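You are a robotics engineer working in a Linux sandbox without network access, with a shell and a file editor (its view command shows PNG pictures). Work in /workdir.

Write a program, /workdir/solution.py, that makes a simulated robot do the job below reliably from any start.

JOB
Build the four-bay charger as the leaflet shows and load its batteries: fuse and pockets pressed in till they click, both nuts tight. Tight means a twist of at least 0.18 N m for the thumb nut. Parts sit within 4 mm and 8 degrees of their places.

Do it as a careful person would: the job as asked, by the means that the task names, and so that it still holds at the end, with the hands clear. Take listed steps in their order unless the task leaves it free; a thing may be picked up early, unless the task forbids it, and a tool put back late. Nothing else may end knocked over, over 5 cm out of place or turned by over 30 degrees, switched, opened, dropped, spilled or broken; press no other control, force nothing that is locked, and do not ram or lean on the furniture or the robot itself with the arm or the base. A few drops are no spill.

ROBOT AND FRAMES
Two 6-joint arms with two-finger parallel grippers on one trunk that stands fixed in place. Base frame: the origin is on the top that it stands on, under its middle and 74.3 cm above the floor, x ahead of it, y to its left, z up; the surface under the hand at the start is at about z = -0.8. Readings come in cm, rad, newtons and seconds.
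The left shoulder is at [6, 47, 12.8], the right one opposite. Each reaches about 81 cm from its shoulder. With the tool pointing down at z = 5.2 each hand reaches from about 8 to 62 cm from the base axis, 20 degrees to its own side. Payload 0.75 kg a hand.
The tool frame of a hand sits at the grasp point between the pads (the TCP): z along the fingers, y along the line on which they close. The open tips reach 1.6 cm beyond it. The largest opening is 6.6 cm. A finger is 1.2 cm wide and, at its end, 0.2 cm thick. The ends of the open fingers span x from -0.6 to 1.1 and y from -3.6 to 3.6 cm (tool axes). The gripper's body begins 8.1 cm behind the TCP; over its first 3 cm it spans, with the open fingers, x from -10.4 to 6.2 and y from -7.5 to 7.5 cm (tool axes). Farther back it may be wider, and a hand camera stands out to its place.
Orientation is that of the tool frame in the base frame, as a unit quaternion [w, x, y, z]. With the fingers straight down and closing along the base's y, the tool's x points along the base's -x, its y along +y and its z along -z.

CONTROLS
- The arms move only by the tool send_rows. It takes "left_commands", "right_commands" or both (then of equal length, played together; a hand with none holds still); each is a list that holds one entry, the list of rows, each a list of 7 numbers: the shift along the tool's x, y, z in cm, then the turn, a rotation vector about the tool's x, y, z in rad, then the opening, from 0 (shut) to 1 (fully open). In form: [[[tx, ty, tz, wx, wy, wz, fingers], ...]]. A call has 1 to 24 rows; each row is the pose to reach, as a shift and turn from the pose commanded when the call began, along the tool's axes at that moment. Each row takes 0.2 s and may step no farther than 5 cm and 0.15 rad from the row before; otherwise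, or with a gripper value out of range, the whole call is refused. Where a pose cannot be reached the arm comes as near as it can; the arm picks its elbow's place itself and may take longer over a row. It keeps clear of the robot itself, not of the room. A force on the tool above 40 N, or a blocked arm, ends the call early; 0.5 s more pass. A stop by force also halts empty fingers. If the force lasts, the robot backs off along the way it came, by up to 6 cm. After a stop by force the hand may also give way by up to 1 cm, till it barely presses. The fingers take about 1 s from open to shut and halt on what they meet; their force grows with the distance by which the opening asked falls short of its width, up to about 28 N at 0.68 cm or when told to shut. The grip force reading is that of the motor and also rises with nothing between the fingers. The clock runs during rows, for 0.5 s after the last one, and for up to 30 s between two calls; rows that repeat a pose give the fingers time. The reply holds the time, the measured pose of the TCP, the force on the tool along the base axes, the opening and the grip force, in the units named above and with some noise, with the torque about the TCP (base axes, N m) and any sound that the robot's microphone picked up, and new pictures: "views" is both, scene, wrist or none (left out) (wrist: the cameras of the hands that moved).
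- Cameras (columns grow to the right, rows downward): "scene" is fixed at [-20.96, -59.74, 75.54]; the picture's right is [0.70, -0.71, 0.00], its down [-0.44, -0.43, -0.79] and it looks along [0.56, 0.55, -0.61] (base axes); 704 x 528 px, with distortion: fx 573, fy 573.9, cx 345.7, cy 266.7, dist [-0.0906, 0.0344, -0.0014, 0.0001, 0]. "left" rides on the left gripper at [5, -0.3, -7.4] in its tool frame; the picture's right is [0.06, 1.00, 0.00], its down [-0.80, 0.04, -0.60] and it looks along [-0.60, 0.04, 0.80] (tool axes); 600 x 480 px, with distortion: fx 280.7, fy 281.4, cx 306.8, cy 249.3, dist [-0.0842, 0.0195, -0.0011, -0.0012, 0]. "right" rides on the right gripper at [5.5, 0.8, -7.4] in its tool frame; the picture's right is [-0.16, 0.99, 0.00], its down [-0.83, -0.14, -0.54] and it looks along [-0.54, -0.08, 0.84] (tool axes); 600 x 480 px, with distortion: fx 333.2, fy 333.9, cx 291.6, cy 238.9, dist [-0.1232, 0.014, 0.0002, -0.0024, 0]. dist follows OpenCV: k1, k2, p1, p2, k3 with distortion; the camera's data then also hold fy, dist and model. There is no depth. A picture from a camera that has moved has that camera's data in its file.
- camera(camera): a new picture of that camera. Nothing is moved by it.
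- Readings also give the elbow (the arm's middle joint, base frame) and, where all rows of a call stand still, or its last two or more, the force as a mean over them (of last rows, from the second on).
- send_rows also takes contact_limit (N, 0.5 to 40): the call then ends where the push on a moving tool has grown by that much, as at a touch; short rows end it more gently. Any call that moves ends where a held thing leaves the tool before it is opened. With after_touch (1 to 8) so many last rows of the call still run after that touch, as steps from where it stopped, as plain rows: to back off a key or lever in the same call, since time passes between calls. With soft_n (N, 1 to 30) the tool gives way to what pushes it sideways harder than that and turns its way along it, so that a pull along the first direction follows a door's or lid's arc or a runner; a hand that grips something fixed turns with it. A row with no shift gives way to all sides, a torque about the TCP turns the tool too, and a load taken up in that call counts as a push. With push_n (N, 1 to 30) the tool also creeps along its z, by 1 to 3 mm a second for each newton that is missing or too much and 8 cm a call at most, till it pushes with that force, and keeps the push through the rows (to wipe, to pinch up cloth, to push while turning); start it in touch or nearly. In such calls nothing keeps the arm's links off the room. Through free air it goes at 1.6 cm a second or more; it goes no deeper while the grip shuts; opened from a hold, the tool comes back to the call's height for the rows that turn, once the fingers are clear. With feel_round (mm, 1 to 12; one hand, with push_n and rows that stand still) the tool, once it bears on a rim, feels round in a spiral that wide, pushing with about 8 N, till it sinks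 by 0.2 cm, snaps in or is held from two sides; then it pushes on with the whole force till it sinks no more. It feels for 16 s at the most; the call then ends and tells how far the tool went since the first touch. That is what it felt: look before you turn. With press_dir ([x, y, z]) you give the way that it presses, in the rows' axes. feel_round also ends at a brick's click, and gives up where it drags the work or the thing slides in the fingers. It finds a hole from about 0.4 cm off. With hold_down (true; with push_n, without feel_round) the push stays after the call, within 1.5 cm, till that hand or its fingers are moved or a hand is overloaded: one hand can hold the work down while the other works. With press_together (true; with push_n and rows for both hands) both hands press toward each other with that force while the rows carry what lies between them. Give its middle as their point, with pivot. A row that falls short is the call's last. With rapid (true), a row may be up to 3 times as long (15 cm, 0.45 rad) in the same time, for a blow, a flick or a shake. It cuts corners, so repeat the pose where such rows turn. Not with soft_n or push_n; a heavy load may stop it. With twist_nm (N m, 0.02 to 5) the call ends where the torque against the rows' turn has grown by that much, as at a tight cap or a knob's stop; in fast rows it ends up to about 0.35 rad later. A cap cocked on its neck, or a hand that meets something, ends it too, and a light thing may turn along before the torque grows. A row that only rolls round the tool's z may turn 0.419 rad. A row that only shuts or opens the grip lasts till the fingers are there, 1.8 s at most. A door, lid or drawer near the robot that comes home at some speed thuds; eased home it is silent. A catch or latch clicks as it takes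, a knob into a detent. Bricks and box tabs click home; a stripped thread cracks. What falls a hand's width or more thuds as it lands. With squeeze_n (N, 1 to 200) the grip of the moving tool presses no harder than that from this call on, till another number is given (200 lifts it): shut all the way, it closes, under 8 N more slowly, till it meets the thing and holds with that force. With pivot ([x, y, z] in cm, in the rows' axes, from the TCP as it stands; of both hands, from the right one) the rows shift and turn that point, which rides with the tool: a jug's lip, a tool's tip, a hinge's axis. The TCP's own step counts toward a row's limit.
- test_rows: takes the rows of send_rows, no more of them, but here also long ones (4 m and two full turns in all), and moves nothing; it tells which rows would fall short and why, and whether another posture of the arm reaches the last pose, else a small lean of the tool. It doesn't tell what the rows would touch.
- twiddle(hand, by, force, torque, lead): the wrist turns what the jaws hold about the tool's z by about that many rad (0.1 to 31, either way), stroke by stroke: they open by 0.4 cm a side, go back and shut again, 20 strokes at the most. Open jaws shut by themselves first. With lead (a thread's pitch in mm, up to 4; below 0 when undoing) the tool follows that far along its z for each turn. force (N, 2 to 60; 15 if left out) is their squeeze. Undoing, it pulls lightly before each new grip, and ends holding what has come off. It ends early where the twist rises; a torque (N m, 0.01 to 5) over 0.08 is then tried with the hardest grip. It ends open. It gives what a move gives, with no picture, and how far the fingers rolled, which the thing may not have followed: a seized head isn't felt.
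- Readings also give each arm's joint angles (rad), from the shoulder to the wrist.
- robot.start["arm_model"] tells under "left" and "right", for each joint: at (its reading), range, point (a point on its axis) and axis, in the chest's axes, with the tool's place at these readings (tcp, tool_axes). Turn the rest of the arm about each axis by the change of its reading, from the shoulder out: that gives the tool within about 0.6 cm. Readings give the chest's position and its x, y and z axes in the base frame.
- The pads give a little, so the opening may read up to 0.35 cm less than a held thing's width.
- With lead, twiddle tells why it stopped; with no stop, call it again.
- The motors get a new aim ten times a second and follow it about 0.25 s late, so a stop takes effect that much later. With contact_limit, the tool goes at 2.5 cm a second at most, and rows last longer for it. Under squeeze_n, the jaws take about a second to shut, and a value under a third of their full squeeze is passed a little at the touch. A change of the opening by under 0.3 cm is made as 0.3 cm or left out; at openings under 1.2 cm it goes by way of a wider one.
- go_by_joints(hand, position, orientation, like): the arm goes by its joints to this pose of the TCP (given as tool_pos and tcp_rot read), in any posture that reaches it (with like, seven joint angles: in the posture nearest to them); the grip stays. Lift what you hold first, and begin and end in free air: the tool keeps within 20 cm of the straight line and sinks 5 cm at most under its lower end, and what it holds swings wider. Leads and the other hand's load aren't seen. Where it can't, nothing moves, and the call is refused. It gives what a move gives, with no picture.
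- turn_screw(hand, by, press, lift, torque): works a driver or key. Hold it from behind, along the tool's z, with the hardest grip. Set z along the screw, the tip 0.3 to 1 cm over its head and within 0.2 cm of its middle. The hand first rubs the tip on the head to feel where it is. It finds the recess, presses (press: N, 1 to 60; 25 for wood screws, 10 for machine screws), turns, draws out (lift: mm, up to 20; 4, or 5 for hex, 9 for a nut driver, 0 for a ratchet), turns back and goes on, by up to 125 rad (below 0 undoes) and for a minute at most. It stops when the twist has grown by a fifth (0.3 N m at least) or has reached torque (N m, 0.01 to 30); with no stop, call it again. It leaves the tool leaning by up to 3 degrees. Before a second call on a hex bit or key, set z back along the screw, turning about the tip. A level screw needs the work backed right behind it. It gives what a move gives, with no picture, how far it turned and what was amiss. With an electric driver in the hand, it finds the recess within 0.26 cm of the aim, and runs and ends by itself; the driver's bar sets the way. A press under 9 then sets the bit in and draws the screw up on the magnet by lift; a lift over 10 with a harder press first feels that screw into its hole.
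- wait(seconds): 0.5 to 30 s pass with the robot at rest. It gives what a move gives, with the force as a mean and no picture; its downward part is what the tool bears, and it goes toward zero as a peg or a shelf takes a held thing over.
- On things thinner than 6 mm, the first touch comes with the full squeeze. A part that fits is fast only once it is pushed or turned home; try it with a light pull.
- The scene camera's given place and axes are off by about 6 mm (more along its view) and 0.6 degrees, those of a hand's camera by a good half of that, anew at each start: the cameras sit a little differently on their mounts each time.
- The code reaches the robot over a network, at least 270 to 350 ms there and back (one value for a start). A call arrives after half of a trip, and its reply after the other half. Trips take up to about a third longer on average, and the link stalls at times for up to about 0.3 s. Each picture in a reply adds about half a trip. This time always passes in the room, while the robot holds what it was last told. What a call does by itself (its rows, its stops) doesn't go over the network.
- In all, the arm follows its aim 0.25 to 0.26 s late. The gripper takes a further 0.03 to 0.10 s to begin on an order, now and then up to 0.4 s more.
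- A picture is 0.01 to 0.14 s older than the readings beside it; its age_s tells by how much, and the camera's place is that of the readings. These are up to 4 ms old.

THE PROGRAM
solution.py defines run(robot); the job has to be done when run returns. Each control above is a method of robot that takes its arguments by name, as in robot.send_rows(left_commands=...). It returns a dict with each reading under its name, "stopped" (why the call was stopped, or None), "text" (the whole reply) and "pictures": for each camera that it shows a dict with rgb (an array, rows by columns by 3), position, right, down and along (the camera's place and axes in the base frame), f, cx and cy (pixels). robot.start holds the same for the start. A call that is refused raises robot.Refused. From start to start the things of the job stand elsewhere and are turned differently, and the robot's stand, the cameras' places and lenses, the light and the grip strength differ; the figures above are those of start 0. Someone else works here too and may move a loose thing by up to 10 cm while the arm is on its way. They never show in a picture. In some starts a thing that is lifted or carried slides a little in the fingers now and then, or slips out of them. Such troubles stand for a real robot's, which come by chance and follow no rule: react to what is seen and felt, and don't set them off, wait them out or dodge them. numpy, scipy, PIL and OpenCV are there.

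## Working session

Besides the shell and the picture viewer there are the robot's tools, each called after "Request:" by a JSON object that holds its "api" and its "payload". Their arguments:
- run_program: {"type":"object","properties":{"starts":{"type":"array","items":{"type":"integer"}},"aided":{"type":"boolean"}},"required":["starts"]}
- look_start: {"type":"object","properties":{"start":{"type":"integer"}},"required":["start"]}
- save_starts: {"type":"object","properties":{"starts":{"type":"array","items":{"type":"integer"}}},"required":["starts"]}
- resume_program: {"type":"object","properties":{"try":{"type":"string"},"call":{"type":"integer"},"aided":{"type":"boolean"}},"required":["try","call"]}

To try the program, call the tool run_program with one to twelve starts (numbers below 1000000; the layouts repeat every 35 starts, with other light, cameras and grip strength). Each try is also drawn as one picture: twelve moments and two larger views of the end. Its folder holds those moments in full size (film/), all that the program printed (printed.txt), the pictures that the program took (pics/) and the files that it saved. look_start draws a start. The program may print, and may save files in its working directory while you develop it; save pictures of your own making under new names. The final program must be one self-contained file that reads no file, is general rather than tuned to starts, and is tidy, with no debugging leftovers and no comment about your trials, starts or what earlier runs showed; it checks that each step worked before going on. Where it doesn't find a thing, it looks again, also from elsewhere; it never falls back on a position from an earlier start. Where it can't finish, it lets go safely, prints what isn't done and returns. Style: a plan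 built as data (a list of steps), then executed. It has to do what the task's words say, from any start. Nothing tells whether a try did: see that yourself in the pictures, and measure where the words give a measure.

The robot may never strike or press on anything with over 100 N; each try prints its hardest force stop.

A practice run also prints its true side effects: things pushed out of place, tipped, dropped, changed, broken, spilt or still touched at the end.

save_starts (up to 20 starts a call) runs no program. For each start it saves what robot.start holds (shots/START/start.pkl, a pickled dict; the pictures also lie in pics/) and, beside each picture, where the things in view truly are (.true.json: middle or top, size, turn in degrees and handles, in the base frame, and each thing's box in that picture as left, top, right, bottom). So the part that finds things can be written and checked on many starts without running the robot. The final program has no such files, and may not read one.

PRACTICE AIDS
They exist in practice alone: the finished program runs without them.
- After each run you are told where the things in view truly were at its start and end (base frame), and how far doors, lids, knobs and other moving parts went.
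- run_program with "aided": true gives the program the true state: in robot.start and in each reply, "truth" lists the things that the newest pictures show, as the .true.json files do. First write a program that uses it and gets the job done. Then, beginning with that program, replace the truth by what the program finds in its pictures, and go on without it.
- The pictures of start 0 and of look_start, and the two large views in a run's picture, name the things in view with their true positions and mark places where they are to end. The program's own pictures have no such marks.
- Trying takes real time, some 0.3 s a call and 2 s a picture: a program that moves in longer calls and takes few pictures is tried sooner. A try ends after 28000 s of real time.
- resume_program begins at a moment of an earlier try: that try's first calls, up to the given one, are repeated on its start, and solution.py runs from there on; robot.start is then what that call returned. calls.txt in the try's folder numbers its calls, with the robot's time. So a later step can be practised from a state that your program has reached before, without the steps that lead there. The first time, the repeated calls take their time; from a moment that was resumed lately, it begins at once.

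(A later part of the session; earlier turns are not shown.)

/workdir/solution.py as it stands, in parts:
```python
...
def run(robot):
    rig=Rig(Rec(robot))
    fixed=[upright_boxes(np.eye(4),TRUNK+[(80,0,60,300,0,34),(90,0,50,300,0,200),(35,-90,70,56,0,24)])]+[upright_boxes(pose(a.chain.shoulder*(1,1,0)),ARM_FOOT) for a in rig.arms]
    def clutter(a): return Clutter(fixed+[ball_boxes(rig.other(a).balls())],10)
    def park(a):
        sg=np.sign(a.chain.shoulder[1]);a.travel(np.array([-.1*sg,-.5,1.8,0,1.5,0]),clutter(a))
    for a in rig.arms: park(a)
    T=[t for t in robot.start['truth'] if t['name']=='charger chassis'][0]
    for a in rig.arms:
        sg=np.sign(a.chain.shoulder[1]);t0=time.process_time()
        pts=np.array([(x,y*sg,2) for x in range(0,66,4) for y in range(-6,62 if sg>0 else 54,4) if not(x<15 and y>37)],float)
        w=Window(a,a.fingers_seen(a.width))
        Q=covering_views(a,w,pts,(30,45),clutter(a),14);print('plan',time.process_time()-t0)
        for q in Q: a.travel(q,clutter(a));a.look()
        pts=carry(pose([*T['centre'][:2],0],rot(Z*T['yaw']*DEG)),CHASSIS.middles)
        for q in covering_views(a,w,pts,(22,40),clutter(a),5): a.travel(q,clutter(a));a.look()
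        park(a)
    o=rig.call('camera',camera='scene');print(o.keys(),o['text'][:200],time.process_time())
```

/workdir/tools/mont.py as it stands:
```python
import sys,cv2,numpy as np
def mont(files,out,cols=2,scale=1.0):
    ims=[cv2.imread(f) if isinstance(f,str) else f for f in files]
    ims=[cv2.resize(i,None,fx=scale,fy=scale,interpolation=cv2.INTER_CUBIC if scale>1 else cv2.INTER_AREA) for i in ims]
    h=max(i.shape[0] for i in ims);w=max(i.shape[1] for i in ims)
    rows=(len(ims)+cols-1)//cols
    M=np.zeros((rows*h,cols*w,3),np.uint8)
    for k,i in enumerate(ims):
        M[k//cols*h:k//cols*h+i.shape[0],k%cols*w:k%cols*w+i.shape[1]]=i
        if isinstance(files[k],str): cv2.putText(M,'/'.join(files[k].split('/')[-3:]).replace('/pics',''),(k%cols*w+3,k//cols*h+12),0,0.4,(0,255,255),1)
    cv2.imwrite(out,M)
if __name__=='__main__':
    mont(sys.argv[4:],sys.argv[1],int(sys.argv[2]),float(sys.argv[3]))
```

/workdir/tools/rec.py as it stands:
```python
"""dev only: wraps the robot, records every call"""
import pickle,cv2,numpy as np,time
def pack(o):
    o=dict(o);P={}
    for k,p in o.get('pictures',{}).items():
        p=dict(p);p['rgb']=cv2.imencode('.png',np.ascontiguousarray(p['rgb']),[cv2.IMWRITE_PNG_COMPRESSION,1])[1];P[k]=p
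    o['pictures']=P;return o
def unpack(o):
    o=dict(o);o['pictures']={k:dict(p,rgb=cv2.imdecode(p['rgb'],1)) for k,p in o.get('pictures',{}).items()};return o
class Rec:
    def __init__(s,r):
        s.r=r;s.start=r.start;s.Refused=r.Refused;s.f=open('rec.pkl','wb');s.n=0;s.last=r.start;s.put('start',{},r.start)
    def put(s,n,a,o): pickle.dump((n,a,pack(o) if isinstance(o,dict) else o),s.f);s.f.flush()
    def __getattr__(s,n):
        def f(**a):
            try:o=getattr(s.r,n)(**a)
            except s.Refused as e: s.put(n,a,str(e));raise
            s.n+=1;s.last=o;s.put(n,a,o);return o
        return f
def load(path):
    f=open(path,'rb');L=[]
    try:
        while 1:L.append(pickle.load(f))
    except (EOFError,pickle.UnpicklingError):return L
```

Request:
{"api": "run_program", "payload": {"starts": [0,1,2,3], "aided": true}}

```text
start 0: the program ran to its end; ended at 187 s after 89 calls; force stops 0; side effects: none; picture: runs/009_start0/film.png
truly, at the start (base frame, cm): charger chassis middle [29.0, 18.4, 2.9], turned -86.0 degrees; power supply middle [20.7, -16.5, 0.9], turned 172.0 degrees; circuit card middle [46.1, 21.4, 1.8], turned 87.0 degrees; circuit card middle [45.9, 17.7, 1.8], turned 87.0 degrees; circuit card middle [45.6, 14.1, 1.8], turned -92.0 degrees; circuit card middle [45.3, 11.9, 1.8], turned 88.0 degrees; cooling fan middle [17.2, 4.0, 1.2], turned 64.0 degrees; capacitor middle [6.4, 6.5, 1.0], turned 129.0 degrees; charger cover middle [43.5, 46.3, 3.1], turned -81.0 degrees; training pack middle [30.6, -9.8, 3.5], turned 82.0 degrees; training pack middle [35.3, -10.4, 3.5], turned -100.0 degrees; training pack middle [39.9, -11.1, 3.5], turned 82.0 degrees; training pack middle [44.5, -11.7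, 3.5], turned 82.0 degrees; fuse middle [46.9, 29.2, -0.4], turned -12.0 degrees; thumb nut middle [62.5, -6.7, 0.0], turned -23.0 degrees; thumb nut middle [55.0, -7.4, 0.0], turned -76.0 degrees
truly, at the end (base frame, cm): charger chassis middle [29.0, 18.4, 2.9], turned -86.0 degrees; power supply middle [20.7, -16.5, 0.9], turned 172.0 degrees; circuit card middle [46.1, 21.4, 1.8], turned 87.0 degrees; circuit card middle [45.9, 17.7, 1.8], turned 87.0 degrees; circuit card middle [45.6, 14.1, 1.8], turned -92.0 degrees; circuit card middle [45.3, 11.9, 1.8], turned 88.0 degrees; cooling fan middle [17.2, 4.0, 1.2], turned 64.0 degrees; capacitor middle [6.4, 6.5, 1.0], turned 129.0 degrees; charger cover middle [43.5, 46.3, 3.1], turned -81.0 degrees; training pack middle [30.6, -9.8, 3.5], turned 82.0 degrees; training pack middle [35.3, -10.4, 3.5], turned -100.0 degrees; training pack middle [39.9, -11.1, 3.5], turned 82.0 degrees; training pack middle [44.5, -11.7, 3.5], turned 82.0 degrees; fuse middle [46.9, 29.2, -0.4], turned -12.0 degrees; thumb nut middle [62.5, -6.7, 0.0], turned -23.0 degrees; thumb nut middle [55.0, -7.4, 0.0], turned -76.0 degrees
plan 0.12453737699999995
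plan 0.08746391399999998
dict_keys(['stopped', 'text', 'taken', 'truth', 'pictures']) taken 1.990550209

start 1: the program ran to its end; ended at 203 s after 100 calls; force stops 0; side effects: none; picture: runs/009_start1/film.png
truly, at the start (base frame, cm): charger chassis middle [33.6, 3.1, 3.3], turned -79.0 degrees; power supply middle [51.1, -36.1, 1.2], turned -12.0 degrees; circuit card middle [45.5, 16.1, 2.1], turned 98.0 degrees; circuit card middle [46.1, 12.4, 2.1], turned 98.0 degrees; circuit card middle [46.6, 8.6, 2.1], turned 98.0 degrees; circuit card middle [47.1, 4.9, 2.1], turned 98.0 degrees; cooling fan middle [26.0, -17.2, 1.5], turned -87.0 degrees; capacitor middle [15.0, -17.9, 1.3], turned -157.0 degrees; charger cover middle [39.3, 40.7, 3.5], turned -5.0 degrees; training pack middle [31.7, -24.9, 3.9], turned -99.0 degrees; training pack middle [36.5, -25.6, 3.9], turned 81.0 degrees; training pack middle [41.3, -26.4, 3.9], turned 81.0 degrees; training pack middle [46.0, -27.2, 3.9], turned 81.0 degrees; fuse middle [12.3, -7.3, -0.1], turned 64.0 degrees; thumb nut middle [57.0, -18.2, 0.3], turned 61.0 degrees; thumb nut middle [55.6, -22.2, 0.3], turned -111.0 degrees
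truly, at the end (base frame, cm): charger chassis middle [33.6, 3.1, 3.3], turned -79.0 degrees; power supply middle [51.1, -36.1, 1.2], turned -12.0 degrees; circuit card middle [45.5, 16.1, 2.1], turned 98.0 degrees; circuit card middle [46.1, 12.4, 2.1], turned 98.0 degrees; circuit card middle [46.6, 8.6, 2.1], turned 98.0 degrees; circuit card middle [47.1, 4.9, 2.1], turned 98.0 degrees; cooling fan middle [26.0, -17.2, 1.5], turned -87.0 degrees; capacitor middle [15.0, -17.9, 1.3], turned -157.0 degrees; charger cover middle [39.3, 40.7, 3.5], turned -5.0 degrees; training pack middle [31.7, -24.9, 3.9], turned -99.0 degrees; training pack middle [36.5, -25.6, 3.9], turned 81.0 degrees; training pack middle [41.3, -26.4, 3.9], turned 81.0 degrees; training pack middle [46.0, -27.2, 3.9], turned 81.0 degrees; fuse middle [12.3, -7.3, -0.1], turned 64.0 degrees; thumb nut middle [57.0, -18.2, 0.3], turned 61.0 degrees; thumb nut middle [55.6, -22.2, 0.3], turned -111.0 degrees
plan 0.11831361600000001
plan 0.096110857
dict_keys(['stopped', 'text', 'taken', 'truth', 'pictures']) taken 2.637221454

start 2: the program ran to its end; ended at 185 s after 95 calls; force stops 0; side effects: none; picture: runs/009_start2/film.png
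truly, at the start (base frame, cm): charger chassis middle [31.0, -2.5, 3.3], turned -85.0 degrees; power supply middle [28.4, 21.5, 1.4], turned 16.0 degrees; circuit card middle [46.3, 6.1, 2.3], turned 110.0 degrees; circuit card middle [47.4, 2.9, 2.3], turned 110.0 degrees; circuit card middle [48.6, -0.3, 2.3], turned 110.0 degrees; circuit card middle [49.8, -3.5, 2.3], turned 110.0 degrees; cooling fan middle [48.2, -23.1, 1.7], turned -13.0 degrees; capacitor middle [55.3, -30.3, 1.5], turned 131.0 degrees; charger cover middle [44.5, 20.0, 3.5], turned -88.0 degrees; training pack middle [23.0, -38.0, 3.9], turned 52.0 degrees; training pack middle [26.4, -40.7, 3.9], turned 52.0 degrees; training pack middle [29.8, -43.4, 3.9], turned 52.0 degrees; training pack middle [33.2, -46.1, 3.9], turned 52.0 degrees; fuse middle [32.5, -18.0, 0.2], turned -31.0 degrees; thumb nut middle [19.8, -7.8, 0.6], turned -159.0 degrees; thumb nut middle [41.1, -47.4, 0.6], turned 138.0 degrees
truly, at the end (base frame, cm): charger chassis middle [31.0, -2.5, 3.3], turned -85.0 degrees; power supply middle [28.4, 21.5, 1.4], turned 16.0 degrees; circuit card middle [46.3, 6.1, 2.3], turned 110.0 degrees; circuit card middle [47.4, 2.9, 2.3], turned 110.0 degrees; circuit card middle [48.6, -0.3, 2.3], turned 110.0 degrees; circuit card middle [49.8, -3.5, 2.3], turned 110.0 degrees; cooling fan middle [48.2, -23.1, 1.7], turned -13.0 degrees; capacitor middle [55.3, -30.3, 1.5], turned 131.0 degrees; charger cover middle [44.5, 20.0, 3.5], turned -88.0 degrees; training pack middle [23.0, -38.0, 3.9], turned 52.0 degrees; training pack middle [26.4, -40.7, 3.9], turned 52.0 degrees; training pack middle [29.8, -43.4, 3.9], turned 52.0 degrees; training pack middle [33.2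, -46.1, 3.9], turned 52.0 degrees; fuse middle [32.5, -18.0, 0.2], turned -31.0 degrees; thumb nut middle [19.8, -7.8, 0.6], turned -159.0 degrees; thumb nut middle [41.1, -47.4, 0.6], turned 138.0 degrees
plan 0.13138905
plan 0.09029921500000015
dict_keys(['stopped', 'text', 'taken', 'truth', 'pictures']) taken 2.310758437

start 3: the program ran to its end; ended at 171 s after 87 calls; force stops 0; side effects: none; picture: runs/009_start3/film.png
truly, at the start (base frame, cm): charger chassis middle [32.5, 6.0, 3.6], turned -89.0 degrees; power supply middle [13.2, -13.3, 1.5], turned -105.0 degrees; circuit card middle [49.7, 13.4, 2.5], turned 93.0 degrees; circuit card middle [49.9, 9.5, 2.5], turned 93.0 degrees; circuit card middle [50.8, 4.1, 2.5], turned 87.0 degrees; circuit card middle [50.3, 1.8, 2.5], turned 93.0 degrees; cooling fan middle [30.6, 24.7, 1.8], turned 13.0 degrees; capacitor middle [27.9, -15.1, 1.6], turned -35.0 degrees; charger cover middle [43.5, 36.8, 3.8], turned -86.0 degrees; training pack middle [39.9, -22.5, 4.3], turned 86.0 degrees; training pack middle [44.8, -22.9, 4.3], turned 86.0 degrees; training pack middle [49.8, -23.2, 4.3], turned 86.0 degrees; training pack middle [54.7, -23.5, 4.3], turned 85.0 degrees; fuse middle [13.7, -29.0, 0.2], turned 34.0 degrees; thumb nut middle [42.0, 20.7, 0.5], turned -35.0 degrees; thumb nut middle [13.5, 2.6, 0.5], turned -57.0 degrees
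truly, at the end (base frame, cm): charger chassis middle [32.5, 6.0, 3.6], turned -89.0 degrees; power supply middle [13.2, -13.3, 1.5], turned -105.0 degrees; circuit card middle [49.7, 13.4, 2.5], turned 93.0 degrees; circuit card middle [49.9, 9.5, 2.5], turned 93.0 degrees; circuit card middle [50.8, 4.1, 2.5], turned 87.0 degrees; circuit card middle [50.3, 1.8, 2.5], turned 93.0 degrees; cooling fan middle [30.6, 24.7, 1.8], turned 13.0 degrees; capacitor middle [27.9, -15.1, 1.6], turned -35.0 degrees; charger cover middle [43.5, 36.8, 3.8], turned -86.0 degrees; training pack middle [39.9, -22.5, 4.3], turned 86.0 degrees; training pack middle [44.8, -22.9, 4.3], turned 86.0 degrees; training pack middle [49.8, -23.2, 4.3], turned 86.0 degrees; training pack middle [54.7, -23.5, 4.3], turned 85.0 degrees; thumb nut middle [42.0, 20.7, 0.5], turned -35.0 degrees; thumb nut middle [13.5, 2.6, 0.5], turned -57.0 degrees; battery pocket middle [24.4, 26.2, 0.9], turned 65.0 degrees
plan 0.13032079000000002
plan 0.10129897899999984
dict_keys(['stopped', 'text', 'taken', 'truth', 'pictures']) taken 1.905539877
```

```bash
cd /workdir && python tools/mont.py tmp/a.png 7 0.47 $(ls runs/009_start0/pics/*.png | tail -n +4)
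```

```text
(no output)
```

View /workdir/tmp/a.png

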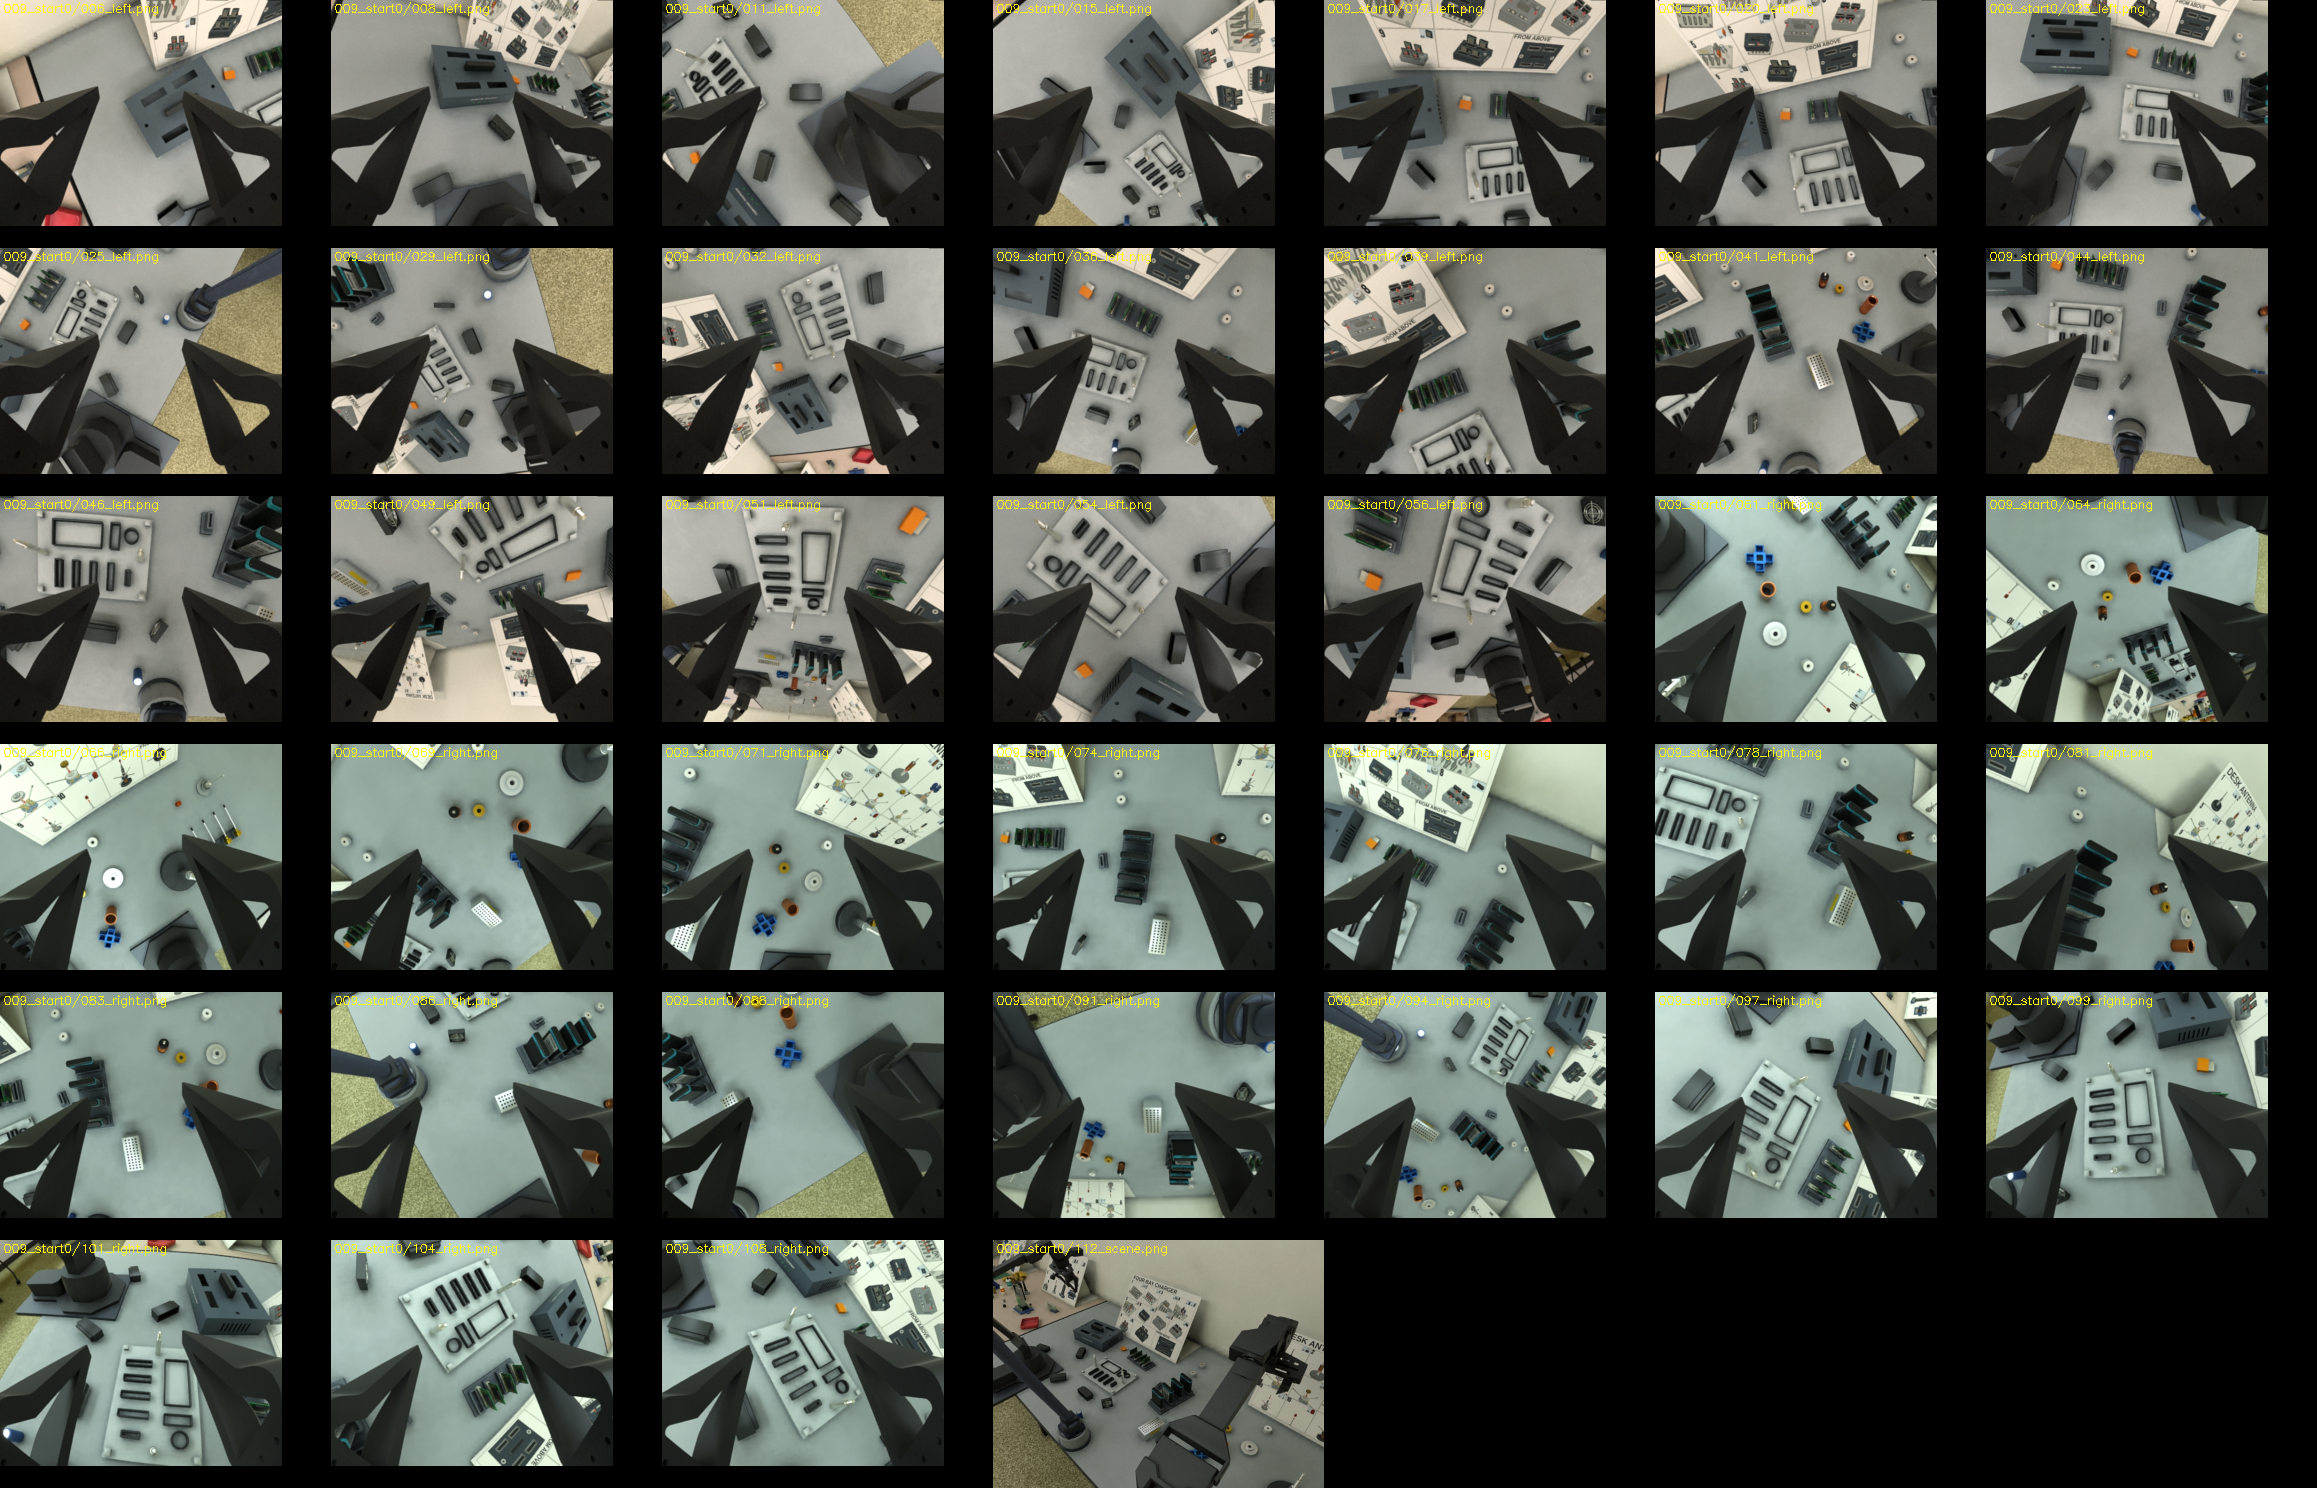

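```bash
cd /workdir && sed -i 's/(30,45),clutter(a),14/(25,40),clutter(a),14/' solution.py
```

```text
(no output)
```

Request:
{"api": "run_program", "payload": {"starts": [4,5,6,7,8,9,10,11], "aided": true}}

```text
start 4: the program ran to its end; ended at 183 s after 93 calls; force stops 0; side effects: none; picture: runs/010_start4/film.png
truly, at the start (base frame, cm): charger chassis middle [25.2, 0.7, 2.8], turned 84.0 degrees; power supply middle [3.2, 27.4, 0.8], turned -136.0 degrees; circuit card middle [43.8, 3.6, 1.7], turned 101.0 degrees; circuit card middle [44.5, 1.5, 1.7], turned 99.0 degrees; circuit card middle [45.2, -3.4, 1.7], turned 101.0 degrees; circuit card middle [45.9, -6.9, 1.7], turned 101.0 degrees; cooling fan middle [40.5, -16.9, 1.1], turned 58.0 degrees; capacitor middle [54.2, -20.8, 0.9], turned -153.0 degrees; charger cover middle [38.4, 27.1, 2.9], turned -116.0 degrees; training pack middle [26.3, -31.9, 3.4], turned -91.0 degrees; training pack middle [30.9, -31.8, 3.4], turned 91.0 degrees; training pack middle [35.4, -31.7, 3.4], turned 91.0 degrees; training pack middle [40.0, -31.6, 3.4], turned 91.0 degrees; fuse middle [26.1, -16.7, -0.4], turned -152.0 degrees; thumb nut middle [37.2, -10.3, -0.1], turned 106.0 degrees; thumb nut middle [20.1, -18.7, -0.1], turned 137.0 degrees
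truly, at the end (base frame, cm): charger chassis middle [25.2, 0.7, 2.8], turned 84.0 degrees; power supply middle [3.2, 27.4, 0.8], turned -136.0 degrees; circuit card middle [43.8, 3.6, 1.7], turned 101.0 degrees; circuit card middle [44.5, 1.5, 1.7], turned 99.0 degrees; circuit card middle [45.2, -3.4, 1.7], turned 101.0 degrees; circuit card middle [45.9, -6.9, 1.7], turned 101.0 degrees; cooling fan middle [40.5, -16.9, 1.1], turned 58.0 degrees; capacitor middle [54.2, -20.8, 0.9], turned -153.0 degrees; charger cover middle [38.4, 27.1, 2.9], turned -116.0 degrees; training pack middle [26.3, -31.9, 3.4], turned -91.0 degrees; training pack middle [30.9, -31.8, 3.4], turned 91.0 degrees; training pack middle [35.4, -31.7, 3.4], turned 91.0 degrees; training pack middle [40.0, -31.6, 3.4], turned 91.0 degrees; fuse middle [26.1, -16.7, -0.4], turned -152.0 degrees; thumb nut middle [37.2, -10.3, -0.1], turned 106.0 degrees; thumb nut middle [20.1, -18.7, -0.1], turned 137.0 degrees
plan 0.12816305900000002
plan 0.10141725899999998
dict_keys(['stopped', 'text', 'taken', 'truth', 'pictures']) taken 2.006841543

start 5: the program ran to its end; ended at 170 s after 88 calls; force stops 0; side effects: none; picture: runs/010_start5/film.png
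truly, at the start (base frame, cm): charger chassis middle [29.7, -0.2, 3.1], turned -86.0 degrees; power supply middle [12.8, 5.3, 1.2], turned 87.0 degrees; circuit card middle [48.5, 11.1, 2.1], turned 69.0 degrees; circuit card middle [47.2, 7.9, 2.1], turned 69.0 degrees; circuit card middle [45.9, 4.6, 2.1], turned 69.0 degrees; circuit card middle [44.6, 1.3, 2.1], turned 69.0 degrees; cooling fan middle [16.2, -22.2, 1.5], turned 8.0 degrees; capacitor middle [57.6, -22.5, 1.2], turned -20.0 degrees; charger cover middle [47.6, 38.6, 3.3], turned -149.0 degrees; training pack middle [29.2, -35.3, 3.7], turned 114.0 degrees; training pack middle [33.3, -33.5, 3.7], turned 114.0 degrees; training pack middle [37.3, -31.6, 3.7], turned 114.0 degrees; training pack middle [41.4, -29.8, 3.7], turned 114.0 degrees; fuse middle [22.6, -31.1, 0.0], turned -98.0 degrees; thumb nut middle [13.2, -2.0, 0.3], turned 148.0 degrees; thumb nut middle [46.2, -22.6, 0.3], turned -83.0 degrees
truly, at the end (base frame, cm): charger chassis middle [29.7, -0.2, 3.1], turned -86.0 degrees; power supply middle [12.8, 5.3, 1.2], turned 87.0 degrees; circuit card middle [48.5, 11.1, 2.1], turned 69.0 degrees; circuit card middle [47.2, 7.9, 2.1], turned 69.0 degrees; circuit card middle [45.9, 4.6, 2.1], turned 69.0 degrees; circuit card middle [44.6, 1.3, 2.1], turned 69.0 degrees; cooling fan middle [16.2, -22.2, 1.5], turned 8.0 degrees; capacitor middle [57.6, -22.5, 1.2], turned -20.0 degrees; charger cover middle [47.6, 38.6, 3.3], turned -149.0 degrees; training pack middle [29.2, -35.3, 3.7], turned 114.0 degrees; training pack middle [33.3, -33.5, 3.7], turned 114.0 degrees; training pack middle [37.3, -31.6, 3.7], turned 114.0 degrees; training pack middle [41.4, -29.8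, 3.7], turned 114.0 degrees; fuse middle [22.6, -31.1, 0.0], turned -98.0 degrees; thumb nut middle [13.2, -2.0, 0.3], turned 148.0 degrees; thumb nut middle [46.2, -22.6, 0.3], turned -83.0 degrees
plan 0.13083275000000005
plan 0.09364675699999991
dict_keys(['stopped', 'text', 'taken', 'truth', 'pictures']) taken 2.029725049

start 6: the program crashed; ended at 144 s after 75 calls; force stops 0; side effects: none; picture: runs/010_start6/film.png
truly, at the start (base frame, cm): charger chassis middle [20.0, 23.6, 2.8], turned -154.0 degrees; power supply middle [37.6, 48.4, 0.9], turned 79.0 degrees; circuit card middle [47.2, 24.2, 1.8], turned 57.0 degrees; circuit card middle [45.3, 21.2, 1.8], turned 57.0 degrees; circuit card middle [43.4, 18.2, 1.8], turned 57.0 degrees; circuit card middle [41.5, 15.2, 1.8], turned 57.0 degrees; cooling fan middle [29.0, 38.9, 1.2], turned -95.0 degrees; capacitor middle [37.6, 33.1, 0.9], turned 167.0 degrees; charger cover middle [52.0, 51.5, 3.0], turned -112.0 degrees; training pack middle [18.2, -6.6, 3.4], turned 56.0 degrees; training pack middle [21.9, -9.2, 3.4], turned 56.0 degrees; training pack middle [25.7, -11.8, 3.4], turned 56.0 degrees; training pack middle [29.5, -14.3, 3.4], turned 56.0 degrees; fuse middle [48.5, 0.3, -0.4], turned -128.0 degrees; thumb nut middle [26.3, 11.6, 0.0], turned -12.0 degrees; thumb nut middle [32.8, 13.1, 0.0], turned 28.0 degrees
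truly, at the end (base frame, cm): charger chassis middle [20.0, 23.6, 2.8], turned -154.0 degrees; power supply middle [37.6, 48.4, 0.9], turned 79.0 degrees; circuit card middle [47.2, 24.2, 1.8], turned 57.0 degrees; circuit card middle [45.3, 21.2, 1.8], turned 57.0 degrees; circuit card middle [43.4, 18.2, 1.8], turned 57.0 degrees; circuit card middle [41.5, 15.2, 1.8], turned 57.0 degrees; cooling fan middle [29.0, 38.9, 1.2], turned -95.0 degrees; capacitor middle [37.6, 33.1, 0.9], turned 167.0 degrees; charger cover middle [52.0, 51.5, 3.0], turned -112.0 degrees; training pack middle [18.2, -6.6, 3.4], turned 56.0 degrees; training pack middle [21.9, -9.2, 3.4], turned 56.0 degrees; training pack middle [25.7, -11.8, 3.4], turned 56.0 degrees; training pack middle [29.5, -14.3, 3.4], turned 56.0 degrees; fuse middle [48.5, 0.3, -0.4], turned -128.0 degrees; thumb nut middle [26.3, 11.6, 0.0], turned -12.0 degrees; thumb nut middle [32.8, 13.1, 0.0], turned 28.0 degrees
plan 0.14281359500000002
plan 0.11874970600000001
Traceback (most recent call last):
  File "solution.py", line 20, in run
    for q in covering_views(a,w,pts,(22,40),clutter(a),5): a.travel(q,clutter(a));a.look()
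                                                           ~~~~~~~~^^^^^^^^^^^^^^
  File "/workdir/src/g_arm.py", line 199, in travel
    for corner in self.route(goal, clutter):
                  ~~~~~~~~~~^^^^^^^^^^^^^^^
  File "/workdir/src/g_arm.py", line 195, in route
    raise Trouble(f"the {self.side} arm finds no clear way")
dev.Trouble: the right arm finds no clear way

start 7: the program ran to its end; ended at 197 s after 98 calls; force stops 0; side effects: none; picture: runs/010_start7/film.png
truly, at the start (base frame, cm): charger chassis middle [26.8, 13.8, 2.9], turned -84.0 degrees; power supply middle [30.3, -6.0, 1.0], turned -137.0 degrees; circuit card middle [40.1, 26.4, 1.8], turned 81.0 degrees; circuit card middle [39.6, 23.0, 1.8], turned 81.0 degrees; circuit card middle [39.1, 19.7, 1.8], turned 81.0 degrees; circuit card middle [39.6, 17.4, 1.8], turned -95.0 degrees; cooling fan middle [48.0, -11.7, 1.3], turned 168.0 degrees; capacitor middle [38.5, 5.9, 1.0], turned 24.0 degrees; charger cover middle [34.9, 55.8, 3.0], turned -76.0 degrees; training pack middle [27.1, -24.1, 3.4], turned 90.0 degrees; training pack middle [31.4, -24.1, 3.4], turned 90.0 degrees; training pack middle [35.7, -24.1, 3.4], turned 90.0 degrees; training pack middle [40.1, -24.1, 3.4], turned 90.0 degrees; fuse middle [40.3, 1.9, -0.2], turned -92.0 degrees; thumb nut middle [41.8, -11.0, 0.1], turned -115.0 degrees; thumb nut middle [23.3, 0.5, 0.1], turned -137.0 degrees
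truly, at the end (base frame, cm): charger chassis middle [26.8, 13.8, 2.9], turned -84.0 degrees; power supply middle [30.3, -6.0, 1.0], turned -137.0 degrees; circuit card middle [40.1, 26.4, 1.8], turned 81.0 degrees; circuit card middle [39.6, 23.0, 1.8], turned 81.0 degrees; circuit card middle [39.1, 19.7, 1.8], turned 81.0 degrees; circuit card middle [39.6, 17.4, 1.8], turned -95.0 degrees; cooling fan middle [48.0, -11.7, 1.3], turned 168.0 degrees; capacitor middle [38.5, 5.9, 1.0], turned 24.0 degrees; charger cover middle [34.9, 55.8, 3.0], turned -76.0 degrees; training pack middle [27.1, -24.1, 3.4], turned 90.0 degrees; training pack middle [31.4, -24.1, 3.4], turned 90.0 degrees; training pack middle [35.7, -24.1, 3.4], turned 90.0 degrees; training pack middle [40.1, -24.1, 3.4], turned 90.0 degrees; fuse middle [40.3, 1.9, -0.2], turned -92.0 degrees; thumb nut middle [41.8, -11.0, 0.1], turned -115.0 degrees; thumb nut middle [23.3, 0.5, 0.1], turned -137.0 degrees
plan 0.12549984799999997
plan 0.09662994700000005
dict_keys(['stopped', 'text', 'taken', 'truth', 'pictures']) taken 2.547741379

start 8: the program ran to its end; ended at 175 s after 90 calls; force stops 0; side effects: none; picture: runs/010_start8/film.png
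truly, at the start (base frame, cm): charger chassis middle [19.4, -6.0, 2.5], turned 59.0 degrees; power supply middle [18.6, 30.0, 0.6], turned -85.0 degrees; circuit card middle [50.3, 6.5, 1.5], turned 74.0 degrees; circuit card middle [49.3, 3.2, 1.5], turned 74.0 degrees; circuit card middle [48.4, -0.1, 1.5], turned 74.0 degrees; circuit card middle [47.4, -3.4, 1.5], turned 74.0 degrees; cooling fan middle [11.1, -32.8, 0.9], turned 97.0 degrees; capacitor middle [39.0, -20.9, 0.7], turned 15.0 degrees; charger cover middle [46.1, 25.3, 2.7], turned -93.0 degrees; training pack middle [34.0, -36.5, 3.1], turned 92.0 degrees; training pack middle [38.4, -36.3, 3.1], turned 92.0 degrees; training pack middle [42.9, -36.2, 3.1], turned 92.0 degrees; training pack middle [47.3, -36.0, 3.1], turned 92.0 degrees; fuse middle [26.1, -45.4, -0.6], turned 71.0 degrees; thumb nut middle [48.7, -19.7, -0.2], turned 132.0 degrees; battery pocket middle [28.9, 29.3, 0.1], turned -25.0 degrees
truly, at the end (base frame, cm): charger chassis middle [19.4, -6.0, 2.5], turned 59.0 degrees; power supply middle [18.6, 30.0, 0.6], turned -85.0 degrees; circuit card middle [50.3, 6.5, 1.5], turned 74.0 degrees; circuit card middle [49.3, 3.2, 1.5], turned 74.0 degrees; circuit card middle [48.4, -0.1, 1.5], turned 74.0 degrees; circuit card middle [47.4, -3.4, 1.5], turned 74.0 degrees; cooling fan middle [11.1, -32.8, 0.9], turned 97.0 degrees; capacitor middle [39.0, -20.9, 0.7], turned 15.0 degrees; charger cover middle [46.1, 25.3, 2.7], turned -93.0 degrees; training pack middle [34.0, -36.5, 3.1], turned 92.0 degrees; training pack middle [38.4, -36.3, 3.1], turned 92.0 degrees; training pack middle [42.9, -36.2, 3.1], turned 92.0 degrees; training pack middle [47.3, -36.0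, 3.1], turned 92.0 degrees; fuse middle [26.1, -45.4, -0.6], turned 71.0 degrees; thumb nut middle [19.1, -28.2, -0.2], turned 31.0 degrees; thumb nut middle [48.7, -19.7, -0.2], turned 132.0 degrees
plan 0.13804775399999997
plan 0.09635711700000016
dict_keys(['stopped', 'text', 'taken', 'truth', 'pictures']) taken 2.154687144

start 9: the program ran to its end; ended at 183 s after 90 calls; force stops 0; side effects: none; picture: runs/010_start9/film.png
truly, at the start (base frame, cm): charger chassis middle [20.4, -3.9, 3.0], turned -35.0 degrees; power supply middle [26.5, -19.4, 1.1], turned -3.0 degrees; circuit card middle [40.9, -1.6, 1.9], turned -103.0 degrees; circuit card middle [40.0, -5.0, 1.9], turned 75.0 degrees; circuit card middle [39.9, -7.3, 1.9], turned -106.0 degrees; circuit card middle [38.3, -11.6, 1.9], turned 75.0 degrees; cooling fan middle [35.7, -41.8, 1.3], turned 39.0 degrees; capacitor middle [42.6, -25.8, 1.1], turned -166.0 degrees; charger cover middle [42.4, 26.1, 3.1], turned -95.0 degrees; training pack middle [22.0, -34.8, 3.5], turned 96.0 degrees; training pack middle [26.4, -34.4, 3.5], turned 96.0 degrees; training pack middle [30.7, -34.0, 3.5], turned 96.0 degrees; training pack middle [35.1, -33.5, 3.5], turned 96.0 degrees; fuse middle [40.8, -40.4, -0.1], turned -76.0 degrees; thumb nut middle [2.8, -32.9, 0.2], turned -162.0 degrees; thumb nut middle [1.3, -20.6, 0.2], turned -91.0 degrees
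truly, at the end (base frame, cm): charger chassis middle [20.4, -3.9, 3.0], turned -35.0 degrees; power supply middle [26.5, -19.4, 1.1], turned -3.0 degrees; circuit card middle [40.9, -1.6, 1.9], turned -103.0 degrees; circuit card middle [40.0, -5.0, 1.9], turned 75.0 degrees; circuit card middle [39.9, -7.3, 1.9], turned -106.0 degrees; circuit card middle [38.3, -11.6, 1.9], turned 75.0 degrees; cooling fan middle [35.7, -41.8, 1.3], turned 39.0 degrees; capacitor middle [42.6, -25.8, 1.1], turned -166.0 degrees; charger cover middle [42.4, 26.1, 3.1], turned -95.0 degrees; training pack middle [22.0, -34.8, 3.5], turned 96.0 degrees; training pack middle [26.4, -34.4, 3.5], turned 96.0 degrees; training pack middle [30.7, -34.0, 3.5], turned 96.0 degrees; training pack middle [35.1, -33.5, 3.5], turned 96.0 degrees; fuse middle [40.8, -40.4, -0.1], turned -76.0 degrees; thumb nut middle [2.8, -32.9, 0.2], turned -162.0 degrees; thumb nut middle [1.3, -20.6, 0.2], turned -91.0 degrees
plan 0.138660514
plan 0.10372881
dict_keys(['stopped', 'text', 'taken', 'truth', 'pictures']) taken 2.070220594

start 10: the program ran to its end; ended at 186 s after 93 calls; force stops 0; side effects: none; picture: runs/010_start10/film.png
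truly, at the start (base frame, cm): charger chassis middle [27.4, 0.4, 3.9], turned -94.0 degrees; power supply middle [42.2, -29.2, 1.8], turned 76.0 degrees; circuit card middle [43.6, 11.5, 2.7], turned 78.0 degrees; circuit card middle [42.6, 9.2, 2.7], turned 77.0 degrees; circuit card middle [41.8, 5.5, 2.7], turned 77.0 degrees; circuit card middle [40.9, 1.8, 2.7], turned 77.0 degrees; cooling fan middle [33.8, 18.5, 2.1], turned 91.0 degrees; capacitor middle [14.9, -2.4, 1.8], turned -179.0 degrees; charger cover middle [43.7, 32.6, 4.0], turned -84.0 degrees; training pack middle [11.7, -30.8, 4.5], turned 103.0 degrees; training pack middle [16.4, -29.7, 4.5], turned 103.0 degrees; training pack middle [21.1, -28.7, 4.5], turned 103.0 degrees; training pack middle [25.8, -27.6, 4.5], turned 103.0 degrees; fuse middle [28.9, -17.0, 0.5], turned 65.0 degrees; thumb nut middle [39.9, -2.9, 0.8], turned 79.0 degrees; thumb nut middle [40.3, -12.6, 0.8], turned -26.0 degrees
truly, at the end (base frame, cm): charger chassis middle [27.4, 0.4, 3.9], turned -94.0 degrees; power supply middle [42.2, -29.2, 1.8], turned 76.0 degrees; circuit card middle [41.8, 5.5, 2.7], turned 77.0 degrees; circuit card middle [40.9, 1.8, 2.7], turned 77.0 degrees; cooling fan middle [33.8, 18.5, 2.1], turned 91.0 degrees; capacitor middle [14.9, -2.4, 1.8], turned -179.0 degrees; charger cover middle [43.7, 32.6, 4.0], turned -84.0 degrees; training pack middle [11.7, -30.8, 4.5], turned 103.0 degrees; training pack middle [16.4, -29.7, 4.5], turned 103.0 degrees; training pack middle [21.1, -28.7, 4.5], turned 103.0 degrees; training pack middle [25.8, -27.6, 4.5], turned 103.0 degrees; fuse middle [28.9, -17.0, 0.5], turned 65.0 degrees; thumb nut middle [39.9, -2.9, 0.8], turned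 79.0 degrees; thumb nut middle [40.3, -12.6, 0.8], turned -26.0 degrees; battery pocket middle [12.7, 6.5, 1.2], turned 110.0 degrees; battery pocket middle [11.8, 29.7, 1.2], turned -77.0 degrees
plan 0.15118779799999998
plan 0.09117482399999988
dict_keys(['stopped', 'text', 'taken', 'truth', 'pictures']) taken 2.069139753

start 11: the program ran to its end; ended at 191 s after 92 calls; force stops 0; side effects: none; picture: runs/010_start11/film.png
truly, at the start (base frame, cm): charger chassis middle [34.4, 3.2, 3.5], turned -80.0 degrees; power supply middle [23.0, 23.7, 1.6], turned -88.0 degrees; circuit card middle [48.5, 12.1, 2.4], turned 97.0 degrees; circuit card middle [49.0, 8.7, 2.4], turned -84.0 degrees; circuit card middle [49.4, 5.3, 2.4], turned 97.0 degrees; circuit card middle [49.9, 2.0, 2.4], turned 97.0 degrees; cooling fan middle [20.1, 11.0, 1.9], turned -148.0 degrees; capacitor middle [46.6, -7.7, 1.6], turned -176.0 degrees; charger cover middle [42.0, 26.9, 3.6], turned -81.0 degrees; training pack middle [21.4, -33.5, 4.0], turned 99.0 degrees; training pack middle [25.7, -32.8, 4.0], turned 99.0 degrees; training pack middle [30.0, -32.0, 4.0], turned 99.0 degrees; training pack middle [34.3, -31.3, 4.0], turned 99.0 degrees; fuse middle [25.5, -14.2, 0.4], turned 6.0 degrees; thumb nut middle [33.8, -12.6, 0.7], turned -163.0 degrees; thumb nut middle [13.6, -4.4, 0.7], turned 149.0 degrees
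truly, at the end (base frame, cm): charger chassis middle [34.4, 3.2, 3.5], turned -80.0 degrees; power supply middle [23.0, 23.7, 1.6], turned -88.0 degrees; circuit card middle [49.0, 8.7, 2.4], turned -84.0 degrees; circuit card middle [49.4, 5.3, 2.4], turned 97.0 degrees; circuit card middle [49.9, 2.0, 2.4], turned 97.0 degrees; cooling fan middle [20.1, 11.0, 1.9], turned -148.0 degrees; capacitor middle [46.6, -7.7, 1.6], turned -176.0 degrees; charger cover middle [42.0, 26.9, 3.6], turned -81.0 degrees; training pack middle [21.4, -33.5, 4.0], turned 99.0 degrees; training pack middle [25.7, -32.8, 4.0], turned 99.0 degrees; training pack middle [30.0, -32.0, 4.0], turned 99.0 degrees; training pack middle [34.3, -31.3, 4.0], turned 99.0 degrees; fuse middle [25.5, -14.2, 0.4], turned 6.0 degrees; thumb nut middle [33.8, -12.6, 0.7], turned -163.0 degrees; thumb nut middle [13.6, -4.4, 0.7], turned 149.0 degrees; battery pocket middle [12.6, 17.1, 1.1], turned 88.0 degrees
plan 0.12742967900000002
plan 0.09367432500000006
dict_keys(['stopped', 'text', 'taken', 'truth', 'pictures']) taken 2.201116279
```

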